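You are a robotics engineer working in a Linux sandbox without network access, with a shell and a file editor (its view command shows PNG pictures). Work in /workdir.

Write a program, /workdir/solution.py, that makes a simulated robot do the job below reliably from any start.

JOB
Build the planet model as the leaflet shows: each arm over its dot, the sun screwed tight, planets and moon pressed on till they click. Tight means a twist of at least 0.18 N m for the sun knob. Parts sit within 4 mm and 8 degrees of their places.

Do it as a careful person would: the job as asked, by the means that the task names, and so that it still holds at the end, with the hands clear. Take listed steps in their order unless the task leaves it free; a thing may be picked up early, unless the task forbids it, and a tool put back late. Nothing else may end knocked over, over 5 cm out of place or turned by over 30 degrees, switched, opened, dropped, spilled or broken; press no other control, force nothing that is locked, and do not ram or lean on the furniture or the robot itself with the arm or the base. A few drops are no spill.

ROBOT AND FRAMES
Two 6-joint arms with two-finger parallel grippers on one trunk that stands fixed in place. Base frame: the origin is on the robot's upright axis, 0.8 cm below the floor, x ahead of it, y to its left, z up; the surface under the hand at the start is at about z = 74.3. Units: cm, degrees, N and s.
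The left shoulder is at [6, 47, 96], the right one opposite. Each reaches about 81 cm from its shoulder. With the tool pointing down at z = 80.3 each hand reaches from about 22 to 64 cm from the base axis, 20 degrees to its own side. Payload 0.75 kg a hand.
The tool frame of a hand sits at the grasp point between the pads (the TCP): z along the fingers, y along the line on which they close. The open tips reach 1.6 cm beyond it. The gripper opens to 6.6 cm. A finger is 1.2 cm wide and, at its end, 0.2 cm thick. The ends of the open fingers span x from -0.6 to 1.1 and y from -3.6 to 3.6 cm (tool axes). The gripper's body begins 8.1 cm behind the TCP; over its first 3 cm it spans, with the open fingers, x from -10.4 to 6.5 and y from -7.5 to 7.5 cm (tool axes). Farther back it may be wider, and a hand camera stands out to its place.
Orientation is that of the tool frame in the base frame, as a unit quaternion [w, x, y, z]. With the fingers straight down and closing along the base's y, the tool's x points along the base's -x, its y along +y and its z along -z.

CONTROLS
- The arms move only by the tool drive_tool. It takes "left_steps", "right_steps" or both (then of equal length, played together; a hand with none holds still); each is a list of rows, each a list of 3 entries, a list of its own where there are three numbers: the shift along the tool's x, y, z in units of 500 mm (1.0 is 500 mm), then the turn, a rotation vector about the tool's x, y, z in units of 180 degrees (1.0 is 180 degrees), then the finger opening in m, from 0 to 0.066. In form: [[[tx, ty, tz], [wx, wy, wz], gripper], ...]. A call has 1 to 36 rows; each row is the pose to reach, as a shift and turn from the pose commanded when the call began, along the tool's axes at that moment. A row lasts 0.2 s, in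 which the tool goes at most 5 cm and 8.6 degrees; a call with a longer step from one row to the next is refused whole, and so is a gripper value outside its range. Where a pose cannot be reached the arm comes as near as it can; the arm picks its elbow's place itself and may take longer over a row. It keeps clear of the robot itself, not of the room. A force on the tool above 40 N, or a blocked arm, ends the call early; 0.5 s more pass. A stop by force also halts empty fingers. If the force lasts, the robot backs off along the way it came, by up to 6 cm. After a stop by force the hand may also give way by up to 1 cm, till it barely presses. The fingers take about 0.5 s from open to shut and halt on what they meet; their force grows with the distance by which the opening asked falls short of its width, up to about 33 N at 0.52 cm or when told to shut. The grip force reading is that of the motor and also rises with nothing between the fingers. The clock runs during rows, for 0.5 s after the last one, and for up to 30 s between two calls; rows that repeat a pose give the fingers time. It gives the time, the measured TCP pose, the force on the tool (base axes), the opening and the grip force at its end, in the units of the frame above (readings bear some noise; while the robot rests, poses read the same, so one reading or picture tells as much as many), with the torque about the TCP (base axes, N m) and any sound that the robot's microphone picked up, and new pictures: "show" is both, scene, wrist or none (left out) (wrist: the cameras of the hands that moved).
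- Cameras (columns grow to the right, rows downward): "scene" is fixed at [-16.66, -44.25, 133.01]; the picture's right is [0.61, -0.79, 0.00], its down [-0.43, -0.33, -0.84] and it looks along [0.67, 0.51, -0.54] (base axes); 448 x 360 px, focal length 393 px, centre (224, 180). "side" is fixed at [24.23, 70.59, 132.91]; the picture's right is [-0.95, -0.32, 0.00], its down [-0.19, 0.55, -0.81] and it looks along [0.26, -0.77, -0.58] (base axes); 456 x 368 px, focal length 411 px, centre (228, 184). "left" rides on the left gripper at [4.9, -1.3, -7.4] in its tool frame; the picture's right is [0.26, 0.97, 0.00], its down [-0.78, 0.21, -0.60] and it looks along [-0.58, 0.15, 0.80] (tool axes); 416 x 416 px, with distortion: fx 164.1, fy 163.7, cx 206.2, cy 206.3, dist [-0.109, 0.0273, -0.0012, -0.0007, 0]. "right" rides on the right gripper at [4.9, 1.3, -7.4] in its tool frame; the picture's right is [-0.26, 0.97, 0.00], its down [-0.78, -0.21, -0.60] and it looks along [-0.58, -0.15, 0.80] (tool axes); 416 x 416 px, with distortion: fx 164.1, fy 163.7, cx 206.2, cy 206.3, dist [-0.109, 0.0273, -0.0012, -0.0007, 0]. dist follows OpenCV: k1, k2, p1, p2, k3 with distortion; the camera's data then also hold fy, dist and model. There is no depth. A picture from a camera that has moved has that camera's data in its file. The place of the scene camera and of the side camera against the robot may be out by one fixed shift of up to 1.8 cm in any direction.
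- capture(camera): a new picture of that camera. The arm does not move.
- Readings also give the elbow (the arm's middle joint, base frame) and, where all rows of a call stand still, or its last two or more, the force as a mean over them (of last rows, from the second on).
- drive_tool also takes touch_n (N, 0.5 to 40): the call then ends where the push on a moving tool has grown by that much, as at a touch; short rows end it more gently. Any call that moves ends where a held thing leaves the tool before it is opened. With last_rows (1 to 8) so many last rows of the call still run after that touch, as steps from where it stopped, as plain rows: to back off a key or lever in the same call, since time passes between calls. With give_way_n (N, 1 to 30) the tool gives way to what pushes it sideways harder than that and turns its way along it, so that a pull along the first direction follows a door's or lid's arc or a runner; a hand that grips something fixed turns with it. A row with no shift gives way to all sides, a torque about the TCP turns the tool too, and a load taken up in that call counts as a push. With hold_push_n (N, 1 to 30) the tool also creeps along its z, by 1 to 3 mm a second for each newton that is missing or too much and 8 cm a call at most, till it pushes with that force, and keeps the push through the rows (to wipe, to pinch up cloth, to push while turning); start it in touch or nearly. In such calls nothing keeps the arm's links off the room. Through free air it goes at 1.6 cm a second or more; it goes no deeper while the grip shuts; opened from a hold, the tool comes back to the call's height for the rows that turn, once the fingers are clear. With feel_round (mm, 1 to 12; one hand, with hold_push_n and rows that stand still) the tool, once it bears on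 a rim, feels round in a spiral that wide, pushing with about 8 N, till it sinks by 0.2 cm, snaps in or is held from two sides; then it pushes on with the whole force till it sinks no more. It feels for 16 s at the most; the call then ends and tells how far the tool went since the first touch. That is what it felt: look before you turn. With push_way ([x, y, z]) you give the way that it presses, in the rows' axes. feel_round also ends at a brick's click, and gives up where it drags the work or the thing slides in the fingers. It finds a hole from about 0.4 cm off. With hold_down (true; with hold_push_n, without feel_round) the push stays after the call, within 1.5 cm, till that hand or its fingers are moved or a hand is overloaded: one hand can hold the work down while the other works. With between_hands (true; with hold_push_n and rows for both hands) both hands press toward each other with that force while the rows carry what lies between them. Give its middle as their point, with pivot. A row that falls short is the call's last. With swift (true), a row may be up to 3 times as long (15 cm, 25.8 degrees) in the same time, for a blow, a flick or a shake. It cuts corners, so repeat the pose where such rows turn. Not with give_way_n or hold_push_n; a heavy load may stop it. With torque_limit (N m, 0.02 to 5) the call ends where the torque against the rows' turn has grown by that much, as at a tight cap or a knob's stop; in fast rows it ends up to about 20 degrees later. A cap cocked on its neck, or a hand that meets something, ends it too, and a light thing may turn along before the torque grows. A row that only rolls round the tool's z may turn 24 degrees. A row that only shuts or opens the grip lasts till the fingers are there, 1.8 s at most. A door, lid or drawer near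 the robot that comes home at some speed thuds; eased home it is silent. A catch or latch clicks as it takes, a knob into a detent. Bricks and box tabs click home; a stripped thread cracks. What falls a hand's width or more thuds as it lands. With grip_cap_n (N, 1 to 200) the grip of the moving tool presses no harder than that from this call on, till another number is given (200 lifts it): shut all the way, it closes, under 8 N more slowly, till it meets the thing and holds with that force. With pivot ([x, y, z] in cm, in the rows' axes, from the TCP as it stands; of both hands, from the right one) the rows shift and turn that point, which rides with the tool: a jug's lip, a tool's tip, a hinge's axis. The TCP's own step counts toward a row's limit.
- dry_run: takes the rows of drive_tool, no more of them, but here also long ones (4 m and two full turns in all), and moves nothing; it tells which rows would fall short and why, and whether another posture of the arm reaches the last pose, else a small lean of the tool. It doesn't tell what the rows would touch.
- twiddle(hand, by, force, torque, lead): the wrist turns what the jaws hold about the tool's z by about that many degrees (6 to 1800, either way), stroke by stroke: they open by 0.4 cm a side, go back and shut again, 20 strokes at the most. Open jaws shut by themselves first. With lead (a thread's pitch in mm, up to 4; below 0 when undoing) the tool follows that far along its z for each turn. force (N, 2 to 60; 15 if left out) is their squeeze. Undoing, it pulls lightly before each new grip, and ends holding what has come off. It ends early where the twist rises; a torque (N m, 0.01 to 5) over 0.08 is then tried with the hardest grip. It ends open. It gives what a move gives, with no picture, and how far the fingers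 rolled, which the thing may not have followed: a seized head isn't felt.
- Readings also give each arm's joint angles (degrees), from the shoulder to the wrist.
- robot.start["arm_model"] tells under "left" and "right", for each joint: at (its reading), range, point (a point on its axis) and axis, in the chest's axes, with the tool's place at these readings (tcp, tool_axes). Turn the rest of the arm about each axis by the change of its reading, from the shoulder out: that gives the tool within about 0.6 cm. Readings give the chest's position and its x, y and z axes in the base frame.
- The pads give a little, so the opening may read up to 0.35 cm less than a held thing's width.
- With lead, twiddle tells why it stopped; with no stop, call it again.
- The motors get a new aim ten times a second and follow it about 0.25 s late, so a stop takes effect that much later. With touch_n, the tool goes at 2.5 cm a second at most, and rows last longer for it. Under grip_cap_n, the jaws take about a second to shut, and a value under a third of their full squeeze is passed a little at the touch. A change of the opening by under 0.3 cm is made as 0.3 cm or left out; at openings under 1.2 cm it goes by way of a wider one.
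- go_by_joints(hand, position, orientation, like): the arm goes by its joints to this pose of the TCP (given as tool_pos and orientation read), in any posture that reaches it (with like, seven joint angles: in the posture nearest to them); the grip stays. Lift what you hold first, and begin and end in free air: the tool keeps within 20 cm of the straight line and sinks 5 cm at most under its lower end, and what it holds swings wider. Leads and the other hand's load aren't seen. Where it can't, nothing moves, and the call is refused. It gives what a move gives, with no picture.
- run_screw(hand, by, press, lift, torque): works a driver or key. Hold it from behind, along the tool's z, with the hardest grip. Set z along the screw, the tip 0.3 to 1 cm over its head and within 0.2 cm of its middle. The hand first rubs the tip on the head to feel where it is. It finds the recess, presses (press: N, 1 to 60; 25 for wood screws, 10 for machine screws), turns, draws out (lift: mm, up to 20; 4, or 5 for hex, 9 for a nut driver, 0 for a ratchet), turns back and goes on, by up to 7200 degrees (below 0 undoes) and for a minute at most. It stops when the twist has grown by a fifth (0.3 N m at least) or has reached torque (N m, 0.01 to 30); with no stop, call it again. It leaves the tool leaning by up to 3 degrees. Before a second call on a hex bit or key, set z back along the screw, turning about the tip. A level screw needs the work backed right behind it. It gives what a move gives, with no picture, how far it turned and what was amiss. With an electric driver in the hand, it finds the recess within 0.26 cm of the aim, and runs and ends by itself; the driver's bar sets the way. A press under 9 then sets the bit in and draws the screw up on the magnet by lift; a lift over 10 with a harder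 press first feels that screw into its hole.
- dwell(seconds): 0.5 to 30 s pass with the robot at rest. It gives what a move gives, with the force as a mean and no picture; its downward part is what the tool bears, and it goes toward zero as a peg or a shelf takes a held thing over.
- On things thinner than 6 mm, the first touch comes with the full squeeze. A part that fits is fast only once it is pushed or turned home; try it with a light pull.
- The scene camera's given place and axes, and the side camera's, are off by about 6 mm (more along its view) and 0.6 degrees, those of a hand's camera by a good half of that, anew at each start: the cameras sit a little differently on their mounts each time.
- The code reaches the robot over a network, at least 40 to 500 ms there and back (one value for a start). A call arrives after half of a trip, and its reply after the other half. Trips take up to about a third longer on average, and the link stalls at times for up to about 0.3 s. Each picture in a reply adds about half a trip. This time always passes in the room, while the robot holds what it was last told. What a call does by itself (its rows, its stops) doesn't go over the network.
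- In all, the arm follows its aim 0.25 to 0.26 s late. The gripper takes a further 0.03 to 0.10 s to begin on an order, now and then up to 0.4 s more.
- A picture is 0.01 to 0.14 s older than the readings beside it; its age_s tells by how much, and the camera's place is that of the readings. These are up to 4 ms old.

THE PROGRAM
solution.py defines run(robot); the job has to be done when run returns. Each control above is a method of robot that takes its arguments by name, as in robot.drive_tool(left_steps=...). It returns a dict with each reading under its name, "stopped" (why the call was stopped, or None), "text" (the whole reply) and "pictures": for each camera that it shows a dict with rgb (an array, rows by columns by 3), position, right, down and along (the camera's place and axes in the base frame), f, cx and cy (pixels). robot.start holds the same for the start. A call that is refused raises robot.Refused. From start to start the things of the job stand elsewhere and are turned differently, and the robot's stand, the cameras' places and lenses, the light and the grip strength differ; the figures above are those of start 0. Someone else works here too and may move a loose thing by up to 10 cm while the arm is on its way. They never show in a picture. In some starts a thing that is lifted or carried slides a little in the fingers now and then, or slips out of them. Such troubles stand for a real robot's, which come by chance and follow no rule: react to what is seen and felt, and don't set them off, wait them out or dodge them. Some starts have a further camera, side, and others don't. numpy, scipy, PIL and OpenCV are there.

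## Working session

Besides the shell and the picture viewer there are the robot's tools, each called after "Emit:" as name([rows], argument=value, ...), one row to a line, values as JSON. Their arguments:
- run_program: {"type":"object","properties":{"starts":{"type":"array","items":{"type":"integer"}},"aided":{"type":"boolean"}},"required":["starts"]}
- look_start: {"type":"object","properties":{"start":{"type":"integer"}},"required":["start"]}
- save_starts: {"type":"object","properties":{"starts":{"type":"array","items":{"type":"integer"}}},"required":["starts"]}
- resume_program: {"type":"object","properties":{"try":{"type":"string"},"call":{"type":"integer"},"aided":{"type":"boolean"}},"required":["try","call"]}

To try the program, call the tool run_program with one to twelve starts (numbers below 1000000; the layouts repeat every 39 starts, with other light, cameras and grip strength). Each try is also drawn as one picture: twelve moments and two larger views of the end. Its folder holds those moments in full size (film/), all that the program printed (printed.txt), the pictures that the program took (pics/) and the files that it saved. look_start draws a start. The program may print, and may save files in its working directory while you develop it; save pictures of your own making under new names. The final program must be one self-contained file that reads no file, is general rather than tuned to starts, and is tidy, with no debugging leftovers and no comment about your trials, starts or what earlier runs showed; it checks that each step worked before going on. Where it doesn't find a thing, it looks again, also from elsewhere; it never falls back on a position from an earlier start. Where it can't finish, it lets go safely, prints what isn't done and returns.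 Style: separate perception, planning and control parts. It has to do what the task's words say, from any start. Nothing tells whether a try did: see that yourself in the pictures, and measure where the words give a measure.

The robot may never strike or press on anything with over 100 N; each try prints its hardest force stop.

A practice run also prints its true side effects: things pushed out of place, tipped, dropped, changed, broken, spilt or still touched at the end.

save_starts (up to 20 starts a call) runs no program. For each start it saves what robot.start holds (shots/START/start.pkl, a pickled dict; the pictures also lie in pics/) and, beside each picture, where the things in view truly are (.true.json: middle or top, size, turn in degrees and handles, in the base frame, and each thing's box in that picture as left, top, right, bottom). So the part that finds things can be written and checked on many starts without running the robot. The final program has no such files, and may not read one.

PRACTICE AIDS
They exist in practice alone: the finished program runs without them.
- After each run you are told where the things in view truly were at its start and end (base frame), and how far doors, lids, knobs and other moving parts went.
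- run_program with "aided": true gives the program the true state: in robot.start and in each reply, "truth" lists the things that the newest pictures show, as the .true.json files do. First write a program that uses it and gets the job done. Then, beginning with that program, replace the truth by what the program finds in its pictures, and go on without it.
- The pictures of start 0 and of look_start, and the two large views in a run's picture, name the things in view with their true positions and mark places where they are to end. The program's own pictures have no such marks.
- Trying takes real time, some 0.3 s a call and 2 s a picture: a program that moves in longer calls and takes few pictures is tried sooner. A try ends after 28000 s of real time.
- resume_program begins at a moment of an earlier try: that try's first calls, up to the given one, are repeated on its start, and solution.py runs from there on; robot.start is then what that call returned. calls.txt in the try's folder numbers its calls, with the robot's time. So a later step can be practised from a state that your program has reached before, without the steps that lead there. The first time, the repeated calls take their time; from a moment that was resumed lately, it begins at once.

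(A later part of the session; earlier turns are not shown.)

View /workdir/tmp/a.png

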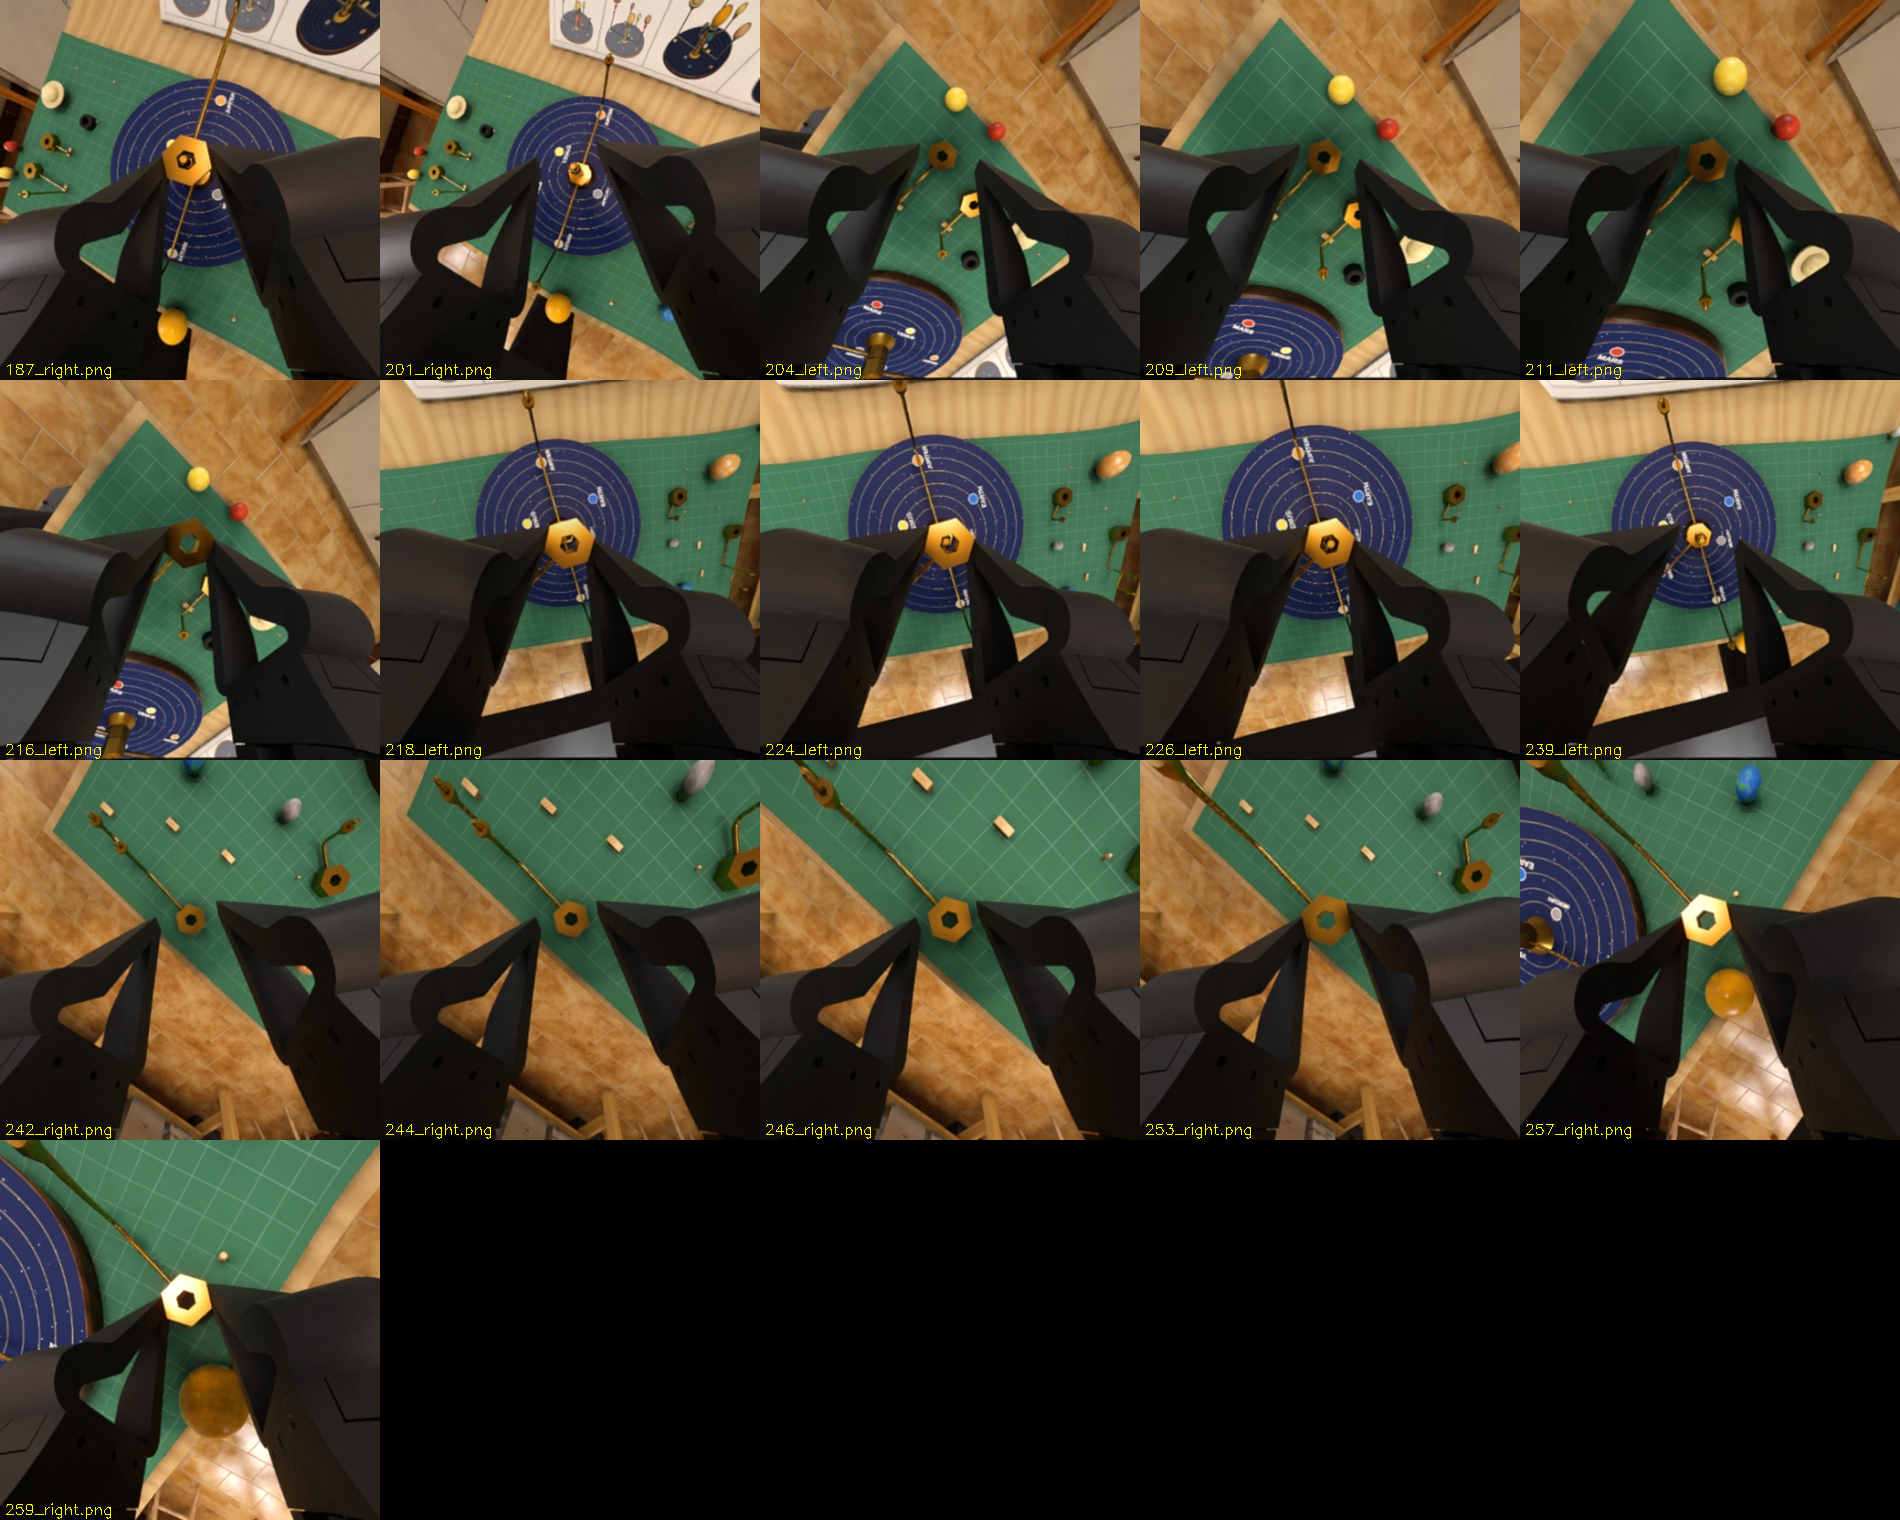

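Emit:
run_program(starts=[322], aided=true)

```text
start 322: the program ran to its end; ended at 2219 s after 1439 calls; force stops 0; side effects: none; picture: runs/059_start322/film.png
truly, at the start (base frame, cm): star dial middle [51.4, 5.3, 80.6], turned 2.0 degrees; saturn arm middle [36.3, 28.8, 79.2], turned -96.0 degrees; jupiter arm middle [31.0, -18.6, 78.6], turned -96.0 degrees; mars arm middle [42.4, 29.2, 78.0], turned -96.0 degrees; earth arm middle [39.3, -25.8, 77.0], turned 170.0 degrees; venus arm middle [48.3, 28.7, 76.6], turned -96.0 degrees; mercury arm middle [51.2, -14.2, 76.0], turned 145.0 degrees; spacer collar middle [53.6, 24.5, 74.9], turned -120.0 degrees; saturn ball middle [56.1, 31.7, 75.7], turned -20.0 degrees; jupiter ball middle [55.2, -22.3, 76.0], turned 176.0 degrees; mars ball middle [45.6, 38.1, 75.3], turned -176.0 degrees; earth ball middle [35.6, -15.3, 75.5], turned 55.0 degrees; moon ball middle [59.6, -30.0, 75.1], turned -112.0 degrees; venus ball middle [40.7, 37.8, 75.4], turned -110.0 degrees; mercury ball middle [44.9, -13.3, 75.2], turned 32.0 degrees; sun knob middle [29.9, 1.3, 76.4], turned 89.0 degrees
truly, at the end (base frame, cm): star dial middle [50.9, 5.2, 80.6], turned 0.0 degrees; saturn arm middle [45.5, 5.2, 81.9], turned -180.0 degrees; jupiter arm middle [55.5, 5.2, 82.5], turned 0.0 degrees; mars arm middle [49.0, 8.5, 83.1], turned 120.0 degrees; earth arm middle [53.1, 1.3, 83.8], turned -60.0 degrees; venus arm middle [52.0, 7.1, 84.4], turned 59.0 degrees; mercury arm middle [50.1, 4.0, 85.1], turned -120.0 degrees; spacer collar middle [50.9, 5.2, 85.2], turned -136.0 degrees; saturn ball middle [39.3, 5.2, 87.7], turned -63.0 degrees; jupiter ball middle [60.9, 5.1, 88.0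], turned 173.0 degrees; mars ball middle [46.7, 12.5, 87.3], turned -175.0 degrees; earth ball middle [54.3, -0.7, 87.4], turned 69.0 degrees; moon ball middle [55.8, -3.3, 87.0], turned -51.0 degrees; venus ball middle [53.5, 9.7, 87.3], turned -148.0 degrees; mercury ball middle [48.9, 2.0, 87.1], turned -7.0 degrees; sun knob middle [50.9, 5.2, 88.0], turned 40.0 degrees
```

```bash
cd /workdir; grep -v '^  fit\|let up\|^  at\|opened' runs/059_start322/printed.txt | cut -c1-170 | sed -n 1,135p; grep -n Setback runs/059_start322/printed.txt; cat dev/lib.py | head -80; grep -n "POST_\|HUB_" src/c_kit.py | head
```

```text
checkpoint saturnarm call 48
saturn arm left lean 40 yb 60 cost 4.2 0 True 43.3
  closed 2.52 [ 0.01 -0.02  0.02  0.04  0.31 -0.01]
  !! None stopped in row 7 (left hand): the held thing left the tool; the commanded pose is now the measured one
Setback: stopped in row 7 (left hand): the held thing left the tool; the commanded pose is now the measured one
checkpoint saturnarm0 call 60
  found saturn arm [-14.88  32.71   0.69] [-15.34  33.03   6.72] tilt 2 ([36.9, 28.3, 79.2], -93.0, 2, [74.0, 84.3]) [25, 26, 27, 28]
  inspect saturn arm (array([ 0.01, -0.  , -0.02,  0.15, -0.16, -0.02]), np.float64(0.6619311289577454), np.float64(1.758278783868001)) [29, 30, 31, 32] 4 ([36.9, 28.3, 7
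saturn arm left lean 40 yb 60 cost 4.1 0 True 182.7
  closed 2.52 [-0.   -0.03  0.01 -0.08  0.01 -0.  ]
  hold 36 True [-0.06 -0.01 -0.01  0.08 -0.33  0.31] 2.52 ([36.7, 28.4, 84.9], -92.0, 2, [79.8, 90.1])
  hold 37 True [ 0.01 -0.   -0.01  0.28 -0.07  0.05] 2.52 ([46.2, 5.2, 93.7], -178.0, 1, [88.6, 98.7])
  hold 38 True [ 0.    0.01 -0.01  0.23 -0.06  0.23] 2.52 ([46.0, 5.1, 92.3], -179.0, 1, [87.3, 97.4])
  down 9.0 0 [-0.08  0.09 -0.1   0.32 -0.11 -0.04] [-0.4 -1.4  3.2]
  hold 39 True [ 0.   -0.    0.    0.1  -0.21 -0.04] 2.52 ([46.0, 5.2, 90.7], -179.0, 0, [85.7, 95.7])
  down 7.6 0 [-0.06  0.04  0.03 -0.14 -0.01  0.09] [ 0.6 -2.6  2.4]
  down 6.2 0 [-0.04  0.04  0.06  0.15  0.15  0.15] [-6.3  5.8  2.1]
  down 4.8 0 [-0.05  0.05 -0.    0.12 -0.06  0.09] [-3.8  3.1  2.2]
  down 3.4 0 [ 0.08 -0.03  0.28 -0.34 -0.58  0.3 ] [ 0.7 -0.6  4. ]
  down 2.0 0 [ 0.05  0.02  0.1   0.14 -0.29 -0.27] [-5.4  8.1  4. ]
  down 0.6 0 [ 0.08 -0.02  0.21 -0.19 -0.07  0.03] [-4.9  6.3  4.9]
  down 0.0 0 [ 0.07 -0.    0.16 -0.16 -0.15 -0.01] [0.4 1.4 3. ]
  home [ 0.05  0.03  0.06 -0.14 -0.08  0.1 ] [ 2.7 -2.6  7.4]
  end ([45.9, 5.1, 81.7], -178.0, 2, [76.5, 87.0]) ([51.5, 5.2, 80.6], 2.0, 0, [74.3, 86.9]) [2.55 5.86]
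checkpoint jupiterarm call 128
jupiter arm right lean 35 yb -60 cost 3.2 0 True 136.3
  closed 2.52 [ 0.    0.    0.02  0.21  0.07 -0.32]
  hold 44 True [ 0.01  0.01  0.02 -0.27 -0.31  0.09] 2.52 ([31.0, -18.5, 84.6], -96.0, 1, [80.1, 89.0])
  hold 45 True [-0.01 -0.   -0.02 -0.13  0.56  0.12] 2.52 ([56.0, 5.2, 92.9], 1.0, 1, [88.6, 97.3])
  hold 46 True [-0.01  0.01 -0.01 -0.11  0.67  0.11] 2.52 ([56.0, 5.3, 91.8], 1.0, 1, [87.4, 96.2])
  down 7.7 0 [ 0.07 -0.07 -0.2  -0.11  0.12  0.17] [1.  1.  2.8]
  hold 47 True [-0.01 -0.   -0.01 -0.12  0.34  0.03] 2.52 ([56.0, 5.2, 90.1], 1.0, 1, [85.6, 94.5])
  down 6.3 0 [-0.04 -0.02 -0.17 -0.21  0.12  0.29] [0.4 1.3 3.5]
  down 4.9 0 [-0.02 -0.03 -0.14 -0.21  0.06  0.28] [2.3 0.7 3.3]
  down 3.5 0 [-0.02 -0.01  0.02  0.02 -0.11  0.09] [2.6 4.  2.4]
  down 2.1 0 [-0.04 -0.04 -0.04 -0.19 -0.03  0.27] [ -9.5 -13.3   3.1]
  down 0.7 0 [-0.03 -0.02 -0.28 -0.36 -0.1   0.  ] [ -9.1 -12.3   3.6]
  down 0.0 0 [ 0.01  0.01  0.06 -0.18 -0.22  0.09] [3.8 5.8 6.6]
  home [ 0.01 -0.    0.04  0.15 -0.03  0.05] [ 5.2  7.6 12.4]
  end ([56.2, 5.3, 82.4], 1.0, 2, [77.8, 86.9]) ([51.4, 5.2, 80.6], 2.0, 0, [74.3, 86.9]) [2.54 5.88]
checkpoint marsarm call 165
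mars arm left lean 22 yb 120 cost 2.5 0 True 231.9
  closed 2.52 [ 0.07  0.04  0.09  0.06 -0.08 -0.12]
  hold 52 True [-0.05  0.05 -0.02 -0.05 -0.11  0.04] 2.52 ([42.6, 29.3, 84.0], -97.0, 1, [80.3, 87.8])
  hold 53 True [ 0.02  0.   -0.    0.04 -0.06 -0.62] 2.52 ([49.4, 8.7, 92.5], 122.0, 1, [88.8, 96.2])
  hold 54 True [ 0.01 -0.   -0.    0.02  0.06 -0.29] 2.52 ([49.4, 8.4, 91.0], 122.0, 1, [87.2, 94.8])
  down 6.4 0 [-0.04  0.04 -0.01  0.16  0.08 -0.31] [ 0.5 -1.5  3. ]
  hold 55 True [-0.01  0.    0.01 -0.03 -0.06  0.23] 2.52 ([49.4, 8.5, 89.6], 122.0, 1, [85.8, 93.3])
  down 5.0 0 [ 0.01  0.05 -0.04  0.14 -0.04  0.03] [ 1.7 -2.7  2.6]
  down 3.6 0 [-0.01  0.01 -0.01  0.03 -0.21 -0.17] [ 2.  -1.7  2.6]
  down 2.2 0 [-0.03  0.03 -0.03  0.2  -0.06 -0.26] [-5.9  8.3  2.1]
  down 0.8 0 [-0.03  0.   -0.04  0.38  0.21 -0.14] [-0.3 -1.3  3. ]
  down 0.0 0 [-0.    0.03 -0.04  0.26  0.17 -0.01] [-1.2  0.8  4.1]
  home [ 0.02  0.02 -0.06  0.14 -0.03  0.24] [ 4.2 -5.7 13.2]
  end ([49.4, 8.4, 83.2], 122.0, 0, [79.5, 86.8]) ([51.4, 5.2, 80.6], 2.0, 0, [74.3, 86.9]) [2.51 5.87]
checkpoint eartharm call 198
earth arm right lean 30 yb -120 cost 2.0 0 False 275.8
  closed 2.52 [ 0.15 -0.02 -0.07 -0.07 -0.3  -0.15]
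  hold 60 True [-0.   -0.   -0.03 -0.15 -1.14  0.59] 2.52 ([39.2, -26.0, 82.8], 171.0, 6, [79.2, 86.4])
  hold 61 True [ 0.01  0.01  0.03 -0.19 -0.61 -0.17] 2.52 ([37.7, -5.3, 82.2], -24.0, 1, [79.1, 85.4])
  hold 62 True [ 0.    0.    0.03 -0.11 -0.83 -0.01] 2.52 ([37.8, -5.4, 77.6], -23.0, 0, [74.5, 80.7])
  put ([38.1, -5.4, 77.0], -24.0, 6, [73.4, 80.6])
earth arm left lean 30 yb -120 cost 3.4 0 True 315.9
  closed 2.52 [-0.05 -0.08  0.03 -0.22  0.3  -0.1 ]
  hold 67 True [ 0.03  0.02  0.01  0.24 -0.06 -0.05] 2.52 ([38.0, -5.5, 82.8], -24.0, 6, [79.2, 86.4])
  hold 68 True [ 0.01  0.01 -0.01  0.55 -0.13 -0.13] 2.52 ([53.8, 1.4, 91.7], -59.0, 0, [88.6, 94.8])
  hold 69 True [ 0.    0.   -0.    0.24  0.21 -0.05] 2.52 ([53.8, 1.4, 90.4], -59.0, 0, [87.3, 93.4])
  down 5.1 0 [-0.17  0.02 -0.15  0.09  0.32 -0.08] [ 2.4 -2.   2.4]
  hold 70 True [-0.01 -0.    0.    0.01  0.3   0.05] 2.52 ([53.6, 1.4, 88.8], -59.0, 1, [85.7, 91.9])
  down 3.7 0 [-0.02  0.03 -0.13  0.02 -0.08 -0.14] [ 1.6 -1.8  1.9]
  down 2.3 0 [-0.03  0.05  0.04  0.05 -0.17 -0.11] [ 2.  -2.3  2.8]
  down 0.9 0 [ 0.02  0.03  0.03  0.05 -0.1  -0.11] [ 2.1 -1.3  3.7]
  down 0.0 0 [-0.02  0.04 -0.02 -0.23  0.09  0.36] [ 3.9 -2.9  3.8]
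  home [-0.02  0.05 -0.05 -0.15  0.05  0.06] [ 0.3  0.2 10.9]
  end ([53.8, 1.4, 83.7], -58.0, 2, [80.5, 86.9]) ([51.4, 5.2, 80.6], 2.0, 0, [74.3, 86.9]) [2.51 5.88]
checkpoint venusarm call 257
venus arm left lean 30 yb -90 cost 3.0 0 False 394.2
  closed 2.92 [-0.04 -0.01 -0.11 -0.11 -0.    0.52]
  hold 75 True [ 0.03  0.01 -0.01  0.32 -0.03  0.21] 2.92 ([48.4, 28.7, 82.6], -96.0, 0, [80.2, 85.0])
  hold 76 True [-0.   -0.    0.01 -0.2   0.16 -0.03] 2.92 ([35.8, 15.0, 81.5], 50.0, 1, [79.1, 84.0])
  hold 77 True [-0.   -0.    0.01 -0.08  0.14  0.05] 2.92 ([35.9, 14.9, 77.2], 50.0, 1, [74.7, 79.6])
  put ([35.9, 14.8, 76.6], 49.0, 0, [74.3, 79.0])
venus arm right lean 35 yb -90 cost 5.5 0 True 353.8
  closed 2.92 [-0.01 -0.01 -0.09 -0.07 -0.16  0.03]
  hold 82 True [ 0.01  0.03  0.02 -0.23 -0.27 -0.13] 2.92 ([35.9, 14.8, 82.5], 49.0, 0, [80.1, 84.9])
  hold 83 True [ 0.03  0.07 -0.01 -2.34 -1.76 -2.02] 2.92 ([52.6, 7.1, 91.1], 58.0, 0, [88.7, 93.5])
  hold 84 True [ 0.01  0.01 -0.01 -0.92 -1.56 -1.08] 2.92 ([52.6, 7.1, 89.6], 59.0, 3, [87.1, 92.2])
  down 3.8 0 [-0.04 -0.06 -0.1  -0.35  0.3   0.01] [2.1 1.9 3.1]
  hold 85 True [-0.01  0.   -0.    0.37  0.06 -0.48] 2.92 ([52.5, 7.0, 88.2], 60.0, 5, [85.6, 90.7])
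  down 2.4 0 [ 0.04 -0.11  0.03  0.19  0.21 -0.13] [-6.9 -5.7  3.1]
  down 1.0 0 [ 0.1   0.04  1.17  0.52 -0.25  0.09] [-5.1 -6.2 11.5]
  hold 86 True [-0.03  0.01  0.    0.58  3.   -0.6 ] 2.92 ([52.6, 7.1, 86.6], 61.0, 4, [84.1, 89.1])
  down 1.2 1 [-0.08 -0.12 -0.5  -0.5   0.49 -0.15] [-11.8 -13.1   2.3]
  down 0.0 1 [-0.03  0.01  0.01 -0.17  0.12  0.08] [-0.1 -1.1  6.2]
  home [-0.01 -0.   -0.02 -0.18 -0.03  0.44] [ 3.9  2.9 10.6]
  end ([52.5, 7.2, 84.4], 61.0, 0, [82.1, 86.8]) ([51.4, 5.3, 80.6], 2.0, 0, [74.3, 86.9]) [2.52 5.95]
checkpoint mercuryarm call 329
mercury arm right lean 35 yb 90 cost 6.4 0 True 483.2
  closed 2.92 [-0.06 -0.06  0.02 -0.11  0.17 -0.36]
Setback: the mercury arm is not in the fingers
checkpoint mercuryarm0 call 345
  !! None stopped in row 1 (right hand): the held thing left the tool; the commanded pose is now the measured one
Setback: stopped in row 1 (right hand): the held thing left the tool; the commanded pose is now the measured one
checkpoint mercuryarm1 call 346
  found mercury arm [  5.64 -16.54   0.67] [  5.66 -14.11   6.89] tilt 1 ([50.9, -16.6, 76.0], 144.0, 0, [74.3, 77.7]) [92, 93, 94, 95]
  inspect mercury arm (array([-0.  , -0.  , -0.04, -0.09, -0.28, -0.04]), np.float64(0.6235758544158904), np.float64(0.6178731638131489)) [96, 97, 98, 99] 4 ([50.9, -16.6
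mercury arm right lean 40 yb 90 cost 4.4 0 True 553.8
  closed 2.92 [-0.02  0.08  0.02  0.21 -0.08  0.03]
  hold 103 True [-0.02  0.04 -0.01  0.19  0.07 -0.22] 2.92 ([50.8, -16.5, 81.9], 144.0, 0, [80.1, 83.6])
  hold 104 True [-0.01 -0.02 -0.04 -0.4   0.02  0.23] 2.92 ([50.8, 4.0, 90.3], -118.0, 1, [88.6, 92.1])
  hold 105 True [-0.    0.   -0.01 -0.15 -0.02  0.23] 2.92 ([50.8, 4.0, 89.1], -118.0, 1, [87.3, 90.8])
  down 2.5 0 [-0.02  0.03 -0.1   0.04  0.4  -0.24] [-2.4 -1.6  1.7]
  hold 106 True [-0.01 -0.   -0.01 -0.12  0.05  0.11] 2.92 ([50.7, 4.0, 87.4], -119.0, 1, [85.7, 89.2])
  down 1.1 0 [ 0.08  0.15  0.54  0.28 -0.02 -0.21] [0.9 0.8 7. ]
  down 0.0 0 [ 0.13  0.2   1.13  0.82  0.01 -0.35] [-4. -4. 10.]
  hold 107 True [-0.01  0.01 -0.07 -2.39  0.62 -0.34] 2.92 ([50.9, 4.2, 86.4], -119.0, 6, [84.4, 88.4])
  down 0.2 1 [ 0.05  0.11  0.57  0.67  0.2  -0.24] [-0.1 -0.8  8.9]
  down 0.0 1 [ 0.04  0.12  0.56  0.8  -0.24 -0.22] [0.4 0.7 5. ]
  home [-0.05 -0.01 -0.16 -0.48  0.09  0.52] [-9.2 -7.6 10. ]
  end ([50.8, 4.1, 85.1], -118.0, 0, [83.4, 86.8]) ([51.5, 5.3, 80.6], 1.0, 0, [74.3, 86.9]) [2.56 6.01]
checkpoint spacercollar call 419
  inspect spacer collar (array([-0.01,  0.  , -0.05, -2.18, -1.66, 11.87]), np.float64(0.5542909664154503), np.float64(2.7312305850735425)) [109, 110, 111, 112] 4 ([53.6,
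spacer collar left lean 30 yb -90 cost 1.8 0 True 638.7
  closed 2.23 [-0.06 -0.02  0.01  0.08  0.22 -0.31]
  hold 116 True [ 0.02  0.04 -0.02 -0.03  0.01  0.4 ] 2.23 ([53.6, 24.5, 81.0], -120.0, 0, [80.4, 81.6])
  hold 117 True [-0.02 -0.01  0.01 -0.02  0.02 -0.05] 2.23 ([51.4, 5.2, 89.5], -137.0, 0, [88.9, 90.1])
  hold 118 True [-0.    0.   -0.01 -0.03  0.01 -0.39] 2.23 ([51.5, 5.4, 88.0], -137.0, 0, [87.4, 88.6])
  down 1.2 0 [-0.05 -0.07 -0.2  -0.12  0.42 -0.09] [ 1.6 -1.2  3.1]
  hold 119 True [ 0.   -0.   -0.02 -0.01  0.01  0.1 ] 2.23 ([51.5, 5.3, 86.3], -136.0, 0, [85.7, 86.9])
  down 0.0 0 [-0.03 -0.02 -0.08 -0.    0.09 -0.1 ] [-4.2  2.4  4.3]
  home [-0.03 -0.02 -0.09 -0.07  0.06 -0.1 ] [ 0.5  0.  13. ]
  end ([51.5, 5.3, 85.3], -137.0, 0, [84.7, 85.9]) ([51.5, 5.3, 80.6], 1.0, 0, [74.3, 86.9]) [2.57 6.  ]
checkpoint sunknob call 467
  inspect sun knob (array([-0.01, -0.02,  0.1 , -0.  , -0.  , -0.21]), np.float64(2.298638657759864), np.float64(8.537736462515939e-07)) [121, 122, 123, 124] 4 ([29.9, 1.
  axis [ 0.24 -0.14  0.96] tilt 16 ev 1.8/0.0
9:Setback: stopped in row 7 (left hand): the held thing left the tool; the commanded pose is now the measured one
155:Setback: the mercury arm is not in the fingers
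158:Setback: stopped in row 1 (right hand): the held thing left the tool; the commanded pose is now the measured one
import sys,glob,pickle,time
sys.path.insert(0,'/workdir')
from tools import *
for f in sorted(glob.glob('/workdir/src/*.py')): exec(compile(open(f).read(),f,'exec'))
np.set_printoptions(precision=2, suppress=True, linewidth=170)
def getlog(r):
    return pickle.load(open(sorted(glob.glob(f'/workdir/runs/{r}*/log.pkl'))[0] if 'start' not in r else f'/workdir/runs/{r}/log.pkl','rb'))
class Fake:
    class Refused(Exception): pass
    def __init__(s,log): s.start=log[0][2]
def frames(log,side,stand=None):
    h=Hand(Fake(log),side,pose([-50,0,-74.3]) if stand is None else stand);out=[]
    for n,k,r in log[1:]:
        if isinstance(r,str): continue
        if f'{side}_tool_pos' in r: h.read(r)
        if side in (r.get('pictures') or {}): out.append((h.joints.copy(),h.width,View(r['pictures'][side])))
    return h,out
def mkview(d):
    v=View.__new__(View);v.__dict__.update(d);v.rgb=v.rgb.astype(np.float32);m=v.rgb[mat_mask(v.rgb)];v.tones=tone(v.rgb*(MAT_COLOUR/np.median(m,0) if len(m)>500 else 1));return v
def sv(n):
    o=pickle.load(open(f'/workdir/tmp/sv{n}.pkl','rb'))
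    return [mkview(d) for d in o['left']+o['right']],o
def crop(v,point,half,size=300,draw=(),up=True):
    """virtual pinhole looking at point; half = cm half-width"""
    a=unit(point-v.position);r=unit(np.cross(a,Z)) if abs(a[2])<.98 else unit(np.cross(a,X));d=np.cross(a,r)
    g=np.linspace(-half,half,size);P=point+g[None,:,None]*r+g[:,None,None]*d
    im=cv2.remap(v.rgb,v.project(P).astype(np.float32),None,cv2.INTER_CUBIC).clip(0,255).astype(np.uint8)
    for k,Q in enumerate(draw):
        w=Q-v.position;w=w*length(point-v.position)/(w@a)[:,None]
        for x,y in np.c_[w@r,w@d]/half*(size-1)/2+(size-1)/2:
            if abs(x)<1e4 and abs(y)<1e4: cv2.circle(im,(int(round(x)),int(round(y))),1 if size>330 else 0,[(255,0,255),(0,255,255),(255,0,0)][k%3],-1)
    return im
def outl(p,f,v): return apply(f,p.outline(apply(inverse(f),v.position),f[2,:3])[0])
def true_pose(t,M):
    p=[p for p in make_parts() if str(p)==t['name']][0]
    c=np.array([*t['centre'][:2],t['foot_top_z'][0]+p.foot])
    if p.kind=='arm': c-=(t['size'][0]/2-1.3)*spoke(t['yaw'])
    return M@pose(c,turn(Z*t['yaw']))
def true_world(n):
    T=truth(n);st=load(n);d=T['star dial']
    class R: start=st
    M=pose([-50,0,-d['foot_top_z'][0]]);H=[Hand(R,s,M) for s in('left','right')]
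    for h in H: h.joints=h.home
    sc=Scene();sc.dial.pose=M@pose([*d['centre'][:2],d['foot_top_z'][0]],turn(Z*d['yaw']));sc.mat[1,2]=-.8
    for p in sc.parts:
        if str(p) in T: p.pose=true_pose(T[str(p)],M)
    return sc,H,Planner(sc,H)
def views(r):
    f=open(sorted(glob.glob(f'/workdir/runs/{r}/views.pkl' if 'start' in r else f'/workdir/runs/{r}*/views.pkl'))[0],'rb');o=[]
    while f.peek(1):
        d=pickle.load(f);o+=d if isinstance(d,list) else [d]
    class Lazy(list):
        def __getitem__(s,i): return mkview(o[i])
    r=Lazy(range(len(o)));r.raw=o;return r
def label(im,t): cv2.putText(im,str(t),(3,13),0,0.45,(255,255,255),1);return im
def moves(r,S=None):
    L=getlog(r.replace('_','_start'));H={h.side:h for h in S.hands} if S else {s:Hand(Fake(L),s,pose()) for s in('left','right')};C={s:h.linkage.forward(h.command) for s,h in H.items()};out=[]
    for i,(n,k,rep) in enumerate(L):
        if isinstance(rep,str): continue
        if n=='go_by_joints':
            C[k['hand']]=pose(k['position'],Rotation.from_quat(np.roll(k['orientation'],-1)).as_matrix());H[k['hand']].read(rep)
        if n=='drive_tool':
            s='left' if 'left_steps' in k else 'right';h=H[s];j0=h.joints;h.read(rep)
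            P=[C[s]]+[C[s]@pose(np.array(a)*50,turn(np.array(b)*180)) for a,b,g in k[s+'_steps']];C[s]=P[-1]
            out.append(dict(i=i,side=s,P=P,cmd=np.array([np.full(6,np.nan) if (q:=h.linkage.solve(p)) is None else q for p in P]),j0=j0,j=h.joints,w=h.linkage.weight(h.joints),F=h.force,T=np.array(rep[s+'_torque']),open=k[s+'_steps'][-1][2],h=h,rep=rep,k=k))
    return out
REC=None;D=print
def TR(p): return None
class _U(pickle.Unpickler):
    def persistent_load(s,k): return globals()[k]
def ck(r,name): return _U(open(f"/workdir/runs/{r.replace('_','_start')}/ck_{name}.pkl",'rb')).load()
def why(S,p,frame):
    pl=S.planner
    for h in S.hands:
        sp=np.r_[pl.surroundings(h,p,parked=True),p.spheres(frame)[length(p.body[:,:3])>1.3]]
        for c,g in pl.grasps(p,frame):
            t=frame@g;q=h.calibration.joints(t);q2=h.calibration.joints(shifted(t,Z*pl.rise(p,frame)))
            if q is None: continue
            boxes,_=gripper_shape(round(p.span+1.2,1));gap=box_gaps(apply(inverse(t),sp[:,:3]),boxes).min(1)-sp[:,3]
            print(h.side,'lean %.0f yb %.0f'%(np.degrees(np.arcsin(g[2,0])),bearing(g[:,1])),np.round(q),'%.1f %.1f'%(pl.strain(h,q),pl.strain(h,q2)),'gap %.2f'%gap.min(),sp[gap.argmin()],'%.1f'%pl.station_cost(h,p,frame,g,pl.surroundings(h,p,parked=True),pl.rise(p,frame)))
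12:POST_FOOT, POST_SHOULDER, POST_TOP = 2.62, 10.4, 12.7
13:HUB_FLAT, HUB_HOLE, HUB_HEIGHT, HUB_COLOUR = 1.3, 0.52, 1.3, (140, 100, 28)
16:SHADES = {HUB_COLOUR: [(60, 42, 12), (95, 66, 18), (200, 145, 40), (250, 195, 70), (255, 230, 150), (255, 250, 225)],
67:HUB_EDGES = np.array([sample for z in (-0.5, 0.5) for flat in (HUB_FLAT, HUB_HOLE)
68:                      for sample in hexagon(z * HUB_HEIGHT, flat)]
69:                     + [sample for corner in spoke(np.arange(30, 360, 60.0)) * HUB_FLAT / np.cos(np.pi / 6)
70:                        for sample in line(corner - Z * HUB_HEIGHT / 2, corner + Z * HUB_HEIGHT / 2)])
76:    return np.maximum(across - HUB_FLAT, np.abs(points[:, 2]) - HUB_HEIGHT / 2)
113:            return (HUB_EDGES[:, :3] @ frame[2, :3]).max()
121:            seen, lit = (beyond_hub(HUB_EDGES[:, :3] + 0.05 * way) for way in (unit(eye), up))
```

```bash
cd /workdir; ls dev/x_*; cat mk.sh; cat dev/x_0.py; cat dev/dbg.py 2>/dev/null | head -70; grep -n "def track_load" -A32 src/e_find.py; grep -n "LEVEL\b.*=" src/*.py | head -3
```

```text
dev/x_0.py
dev/x_a.py
dev/x_arm.py
dev/x_b.py
dev/x_c.py
dev/x_close.py
dev/x_common.py
dev/x_d.py
dev/x_e.py
dev/x_f.py
dev/x_fine.py
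dev/x_g.py
dev/x_j.py
dev/x_k.py
dev/x_n.py
dev/x_r.py
dev/x_survey.py
dev/x_t.py
dev/x_u.py
cd /workdir
if [ "$1" = final ]; then cat src/*.py | grep -v '#D$' > solution.py; else cat src/*.py dev/x_common.py $1 dev/rec.py > solution.py; fi
python3 -m py_compile solution.py

150:def track_load(part, frame, view):
151-    """The pose of a held part that was at frame, but may have shifted a little in the fingers."""
152-    spread = spread_of(0.05, 0.15 if part.kind == "knob" else 0.04, 1.0 if part.kind == "arm" else 0.3, 1.5)
153-    return fit_edges(part, frame, [view], spread, (2.5, 2, 2, 1.5, 1.2, 1.2))
154-
155-
156-def find_pin(hub, offset, views):
157-    """The pose of the pin at this offset from a hub, whose play lets it swing; or None."""
158-    pin = make_pin()
159-    guesses = [spun(hub, np.degrees(aside / offset[0])) @ pose(offset + X * outward)
160-               for outward, aside in product((-0.08, 0, 0.08), np.arange(-0.7, 0.71, 0.07))]
161-    guess = max(guesses, key=lambda frame: merit(pin, frame, views))
162-    frame = fit_edges(pin, guess, views, spread_of(0.1, 0.005, 0.01, 0.01), (1.5, 1.2, 1.2, 1.2))
163-    D('  pin', difference(frame, hub @ pose(offset)), 'merit %.2f' % merit(pin, frame, views), [view.index for view in views]) #D
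164-    return frame if merit(pin, frame, views) > 0.3 else None
165-
166-
167-def axis_evidence(ball, centre, axes, view):
168-    """For each of these directions of a ball's z, how well the view bears out its brass
169-    socket and its ring. Edges near the ball's own outline tell nothing."""
170-    eye, axes = view.position - centre, axes[:, None]
171-
172-    def evidence(points, directions, exposed=True, brass=True):
173-        sights = unit(eye - points)
174-        tangents = np.cross(points, sights)
175-        beyond = length(tangents) - ball.radius
176-        on_outline = (np.abs(beyond) < 0.17) & (np.abs((unit(tangents) * directions).sum(-1)) > 0.6)
177-        seen, normals, steepness = profiles(view, centre + points, directions, np.array([-0.4, 0.4]))
178-        beside = view.sample(view.project(centre + points[seen]) + [1.3 * normals, -1.3 * normals], view.tones)
179-        warmth = np.clip((beside[..., 1] - beside[..., 2]).max(0) / 0.7, 0, 1) if brass else 1
180-        support = np.zeros(seen.shape)
181-        support[seen] = np.tanh(steepness.max(1) ** 2 / 0.04) * warmth - 0.4
182-        telling = exposed & ~on_outline & ((beyond > 0) | ((points * sights).sum(-1) > 0))
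src/c_kit.py:21:LEVEL, TOPPLED = 10, 50  # A part that is tilted by less than the one stands; by more than the other, it lies.
```

```bash
cd /workdir; cat dev/x_r.py; cat dev/x_common.py | head -60; cat > solution.py <<'E'
def run(robot):
    s = robot.start
    for k in s:
        if k.startswith('right'): print(k, s[k])
    r = robot.capture(camera='right')
    for t in r['truth']:
        if 'venus arm' in str(t) or 'dial' in str(t): print(t)
E
```

```text
def resume(robot,names,upto=99):
    def load(n): r,s,c=n.split('_');return LOAD(f'/workdir/runs/{r}_start{s}/ck_{c}.pkl')
    S=min(map(load,names.split()),key=lambda S:sum(length(np.subtract(h.reply[h.side+'_tool_pos'],robot.start[h.side+'_tool_pos'])) for h in S.hands if h.side+'_tool_pos' in robot.start))
    fresh={str(p):p for p in make_parts()}
    for p in S.scene.parts:
        for k,v in fresh[str(p)].__dict__.items():
            if k in('body','edges') or k not in p.__dict__: setattr(p,k,v)
    S.scene.dial.body=make_dial().body
    for h in S.hands: h.read(dict(h.reply,**robot.start))
    S.recover()
    for p in S.scene.parts[:upto]:
        if not p.fast:
            SAVE(S,p.name+p.kind);S.fit(p)
            if not p.fast and p.kind!='ball': break
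    print('UNDONE',[str(p) for p in S.scene.parts[:upto] if not p.fast])
    return S

def observe(S,h,point,shun=(),el=(0,8,16),ds=(11,14,18,23)):
    o,=[o for o in S.hands if o is not h];o.opening=6.6
    q=S.planner.viewpoint(o,point,el,ds,shun)
    if q is None: print('no viewpoint');return
    o.follow(S.planner.route(o,q));v=S.look(o);print('  obs',v.index,v.located,point-v.position);return v
def extra(h): return {k:v for k,v in h.reply.items() if not k.startswith(('left','right','chest','text','clock','pictures','truth','stopped'))}
def hover(S,p,m):
    h=m.hand;S.reach(h,shifted(m.target,Z*3.5)@inverse(h.hold))
    for z in (1.5,1.4):
        S.check_hold(h);h.settle(shifted(m.target,Z*z)@inverse(h.hold),.05)
    p.pose=h.tool@h.hold;pt=p.pose[:3,3]-Z*p.foot
    v=observe(S,h,pt)
    if v: observe(S,h,pt,[unit(pt-v.position)])
    return m
```

Emit:
resume_program(try="058_start322", call=339, aided=true)

```text
start 322: the program ran to its end; ended at 496 s after 1 calls; force stops 0; side effects: planets venus arm is still touched; picture: runs/060_start322/film.png
truly, at the start (base frame, cm): star dial middle [51.4, 5.3, 80.6], turned 2.0 degrees; saturn arm middle [36.3, 28.8, 79.2], turned -96.0 degrees; jupiter arm middle [31.0, -18.6, 78.6], turned -96.0 degrees; mars arm middle [42.4, 29.2, 78.0], turned -96.0 degrees; earth arm middle [39.3, -25.8, 77.0], turned 170.0 degrees; venus arm middle [48.3, 28.7, 76.6], turned -96.0 degrees; mercury arm middle [51.2, -14.2, 76.0], turned 145.0 degrees; spacer collar middle [53.6, 24.5, 74.9], turned -120.0 degrees; saturn ball middle [56.1, 31.7, 75.7], turned -20.0 degrees; jupiter ball middle [55.2, -22.3, 76.0], turned 176.0 degrees; mars ball middle [45.6, 38.1, 75.3], turned -176.0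 degrees; earth ball middle [35.6, -15.3, 75.5], turned 55.0 degrees; moon ball middle [59.6, -30.0, 75.1], turned -112.0 degrees; venus ball middle [40.7, 37.8, 75.4], turned -110.0 degrees; mercury ball middle [44.9, -13.3, 75.2], turned 32.0 degrees; sun knob middle [29.9, 1.3, 76.4], turned 89.0 degrees
truly, at the end (base frame, cm): star dial middle [51.2, 5.1, 80.6], turned 1.0 degrees; saturn arm middle [45.9, 5.1, 81.9], turned -179.0 degrees; jupiter arm middle [55.8, 5.2, 82.5], turned 1.0 degrees; mars arm middle [49.3, 8.4, 83.2], turned 121.0 degrees; earth arm middle [53.6, 1.2, 83.7], turned -59.0 degrees; venus arm middle [53.3, 6.6, 87.1], turned 41.0 degrees; mercury arm middle [51.2, -14.2, 76.0], turned 145.0 degrees; spacer collar middle [53.6, 24.5, 74.9], turned -120.0 degrees; saturn ball middle [56.1, 31.7, 75.7], turned -20.0 degrees; jupiter ball middle [55.2, -22.3, 76.0], turned 176.0 degrees; mars ball middle [45.6, 38.1, 75.3], turned -176.0 degrees; earth ball middle [35.6, -15.3, 75.5], turned 55.0 degrees; moon ball middle [59.6, -30.0, 75.1], turned -112.0 degrees; venus ball middle [40.7, 37.9, 75.4], turned -110.0 degrees; mercury ball middle [44.9, -13.3, 75.2], turned 32.0 degrees; sun knob middle [29.9, 1.3, 76.4], turned 89.0 degrees
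right_tool_pos [51.17, 4.7, 86.1]
right_orientation [-0.233, 0.789, 0.536, 0.188]
right_wrist_force [-6.9, -7.7, 13.7]
right_torque [0.18, -0.02, 0.01]
right_width 2.52
right_grasp_force 29.0
right_joint angles [42.3, 65.9, 0.0, 24.7, 25.6, 64.6, 148.0]
right_elbow [28.01, -26.88, 102.79]
{'name': 'star dial', 'centre': [51.2, 5.1, 80.6], 'size': [25.6, 25.6, 12.7], 'yaw': 1.0, 'tilt': 0, 'foot_top_z': [74.3, 86.9]}
{'name': 'venus arm', 'centre': [53.3, 6.6, 87.1], 'size': [7.0, 3.0, 4.8], 'yaw': 41.0, 'tilt': 11, 'foot_top_z': [84.1, 90.2]}
```

Emit:
resume_program(try="058_start322", call=314, aided=true)

```text
start 322: the program ran to its end; ended at 475 s after 1 calls; force stops 0; side effects: planets venus arm is still touched; picture: runs/061_start322/film.png
truly, at the start (base frame, cm): star dial middle [51.4, 5.3, 80.6], turned 2.0 degrees; saturn arm middle [36.3, 28.8, 79.2], turned -96.0 degrees; jupiter arm middle [31.0, -18.6, 78.6], turned -96.0 degrees; mars arm middle [42.4, 29.2, 78.0], turned -96.0 degrees; earth arm middle [39.3, -25.8, 77.0], turned 170.0 degrees; venus arm middle [48.3, 28.7, 76.6], turned -96.0 degrees; mercury arm middle [51.2, -14.2, 76.0], turned 145.0 degrees; spacer collar middle [53.6, 24.5, 74.9], turned -120.0 degrees; saturn ball middle [56.1, 31.7, 75.7], turned -20.0 degrees; jupiter ball middle [55.2, -22.3, 76.0], turned 176.0 degrees; mars ball middle [45.6, 38.1, 75.3], turned -176.0 degrees; earth ball middle [35.6, -15.3, 75.5], turned 55.0 degrees; moon ball middle [59.6, -30.0, 75.1], turned -112.0 degrees; venus ball middle [40.7, 37.8, 75.4], turned -110.0 degrees; mercury ball middle [44.9, -13.3, 75.2], turned 32.0 degrees; sun knob middle [29.9, 1.3, 76.4], turned 89.0 degrees
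truly, at the end (base frame, cm): star dial middle [51.4, 5.3, 80.6], turned 2.0 degrees; saturn arm middle [46.1, 5.1, 81.9], turned -178.0 degrees; jupiter arm middle [56.0, 5.4, 82.5], turned 2.0 degrees; mars arm middle [49.4, 8.5, 83.2], turned 122.0 degrees; earth arm middle [53.8, 1.4, 83.7], turned -58.0 degrees; venus arm middle [52.6, 7.1, 87.9], turned 60.0 degrees; mercury arm middle [51.2, -14.2, 76.0], turned 145.0 degrees; spacer collar middle [53.6, 24.5, 74.9], turned -120.0 degrees; saturn ball middle [56.1, 31.7, 75.7], turned -20.0 degrees; jupiter ball middle [55.2, -22.3, 76.0], turned 176.0 degrees; mars ball middle [45.6, 38.1, 75.3], turned -176.0 degrees; earth ball middle [35.6, -15.3, 75.5], turned 55.0 degrees; moon ball middle [59.6, -30.0, 75.1], turned -112.0 degrees; venus ball middle [40.7, 37.8, 75.4], turned -110.0 degrees; mercury ball middle [44.9, -13.3, 75.2], turned 32.0 degrees; sun knob middle [29.9, 1.3, 76.4], turned 89.0 degrees
right_tool_pos [50.91, 4.47, 87.09]
right_orientation [-0.197, 0.805, 0.509, 0.23]
right_wrist_force [3.1, 2.8, 2.8]
right_torque [-0.17, 0.12, 0.0]
right_width 2.88
right_grasp_force 29.0
right_joint angles [44.3, 56.3, 0.0, 42.0, 20.7, 51.7, 151.0]
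right_elbow [26.21, -27.28, 107.69]
{'name': 'star dial', 'centre': [51.4, 5.3, 80.6], 'size': [25.6, 25.6, 12.7], 'yaw': 2.0, 'tilt': 0, 'foot_top_z': [74.3, 86.9]}
{'name': 'venus arm', 'centre': [52.6, 7.1, 87.9], 'size': [7.0, 3.0, 4.8], 'yaw': 60.0, 'tilt': 4, 'foot_top_z': [85.4, 90.5]}
```

```bash
cd /workdir; cp bak/final_a.py solution.py; cat runs/06[01]*/printed.txt
```

```text
right_tool_pos [51.17, 4.7, 86.1]
right_orientation [-0.233, 0.789, 0.536, 0.188]
right_wrist_force [-6.9, -7.7, 13.7]
right_torque [0.18, -0.02, 0.01]
right_width 2.52
right_grasp_force 29.0
right_joint angles [42.3, 65.9, 0.0, 24.7, 25.6, 64.6, 148.0]
right_elbow [28.01, -26.88, 102.79]
{'name': 'star dial', 'centre': [51.2, 5.1, 80.6], 'size': [25.6, 25.6, 12.7], 'yaw': 1.0, 'tilt': 0, 'foot_top_z': [74.3, 86.9]}
{'name': 'venus arm', 'centre': [53.3, 6.6, 87.1], 'size': [7.0, 3.0, 4.8], 'yaw': 41.0, 'tilt': 11, 'foot_top_z': [84.1, 90.2]}
right_tool_pos [50.91, 4.47, 87.09]
right_orientation [-0.197, 0.805, 0.509, 0.23]
right_wrist_force [3.1, 2.8, 2.8]
right_torque [-0.17, 0.12, 0.0]
right_width 2.88
right_grasp_force 29.0
right_joint angles [44.3, 56.3, 0.0, 42.0, 20.7, 51.7, 151.0]
right_elbow [26.21, -27.28, 107.69]
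{'name': 'star dial', 'centre': [51.4, 5.3, 80.6], 'size': [25.6, 25.6, 12.7], 'yaw': 2.0, 'tilt': 0, 'foot_top_z': [74.3, 86.9]}
{'name': 'venus arm', 'centre': [52.6, 7.1, 87.9], 'size': [7.0, 3.0, 4.8], 'yaw': 60.0, 'tilt': 4, 'foot_top_z': [85.4, 90.5]}
```

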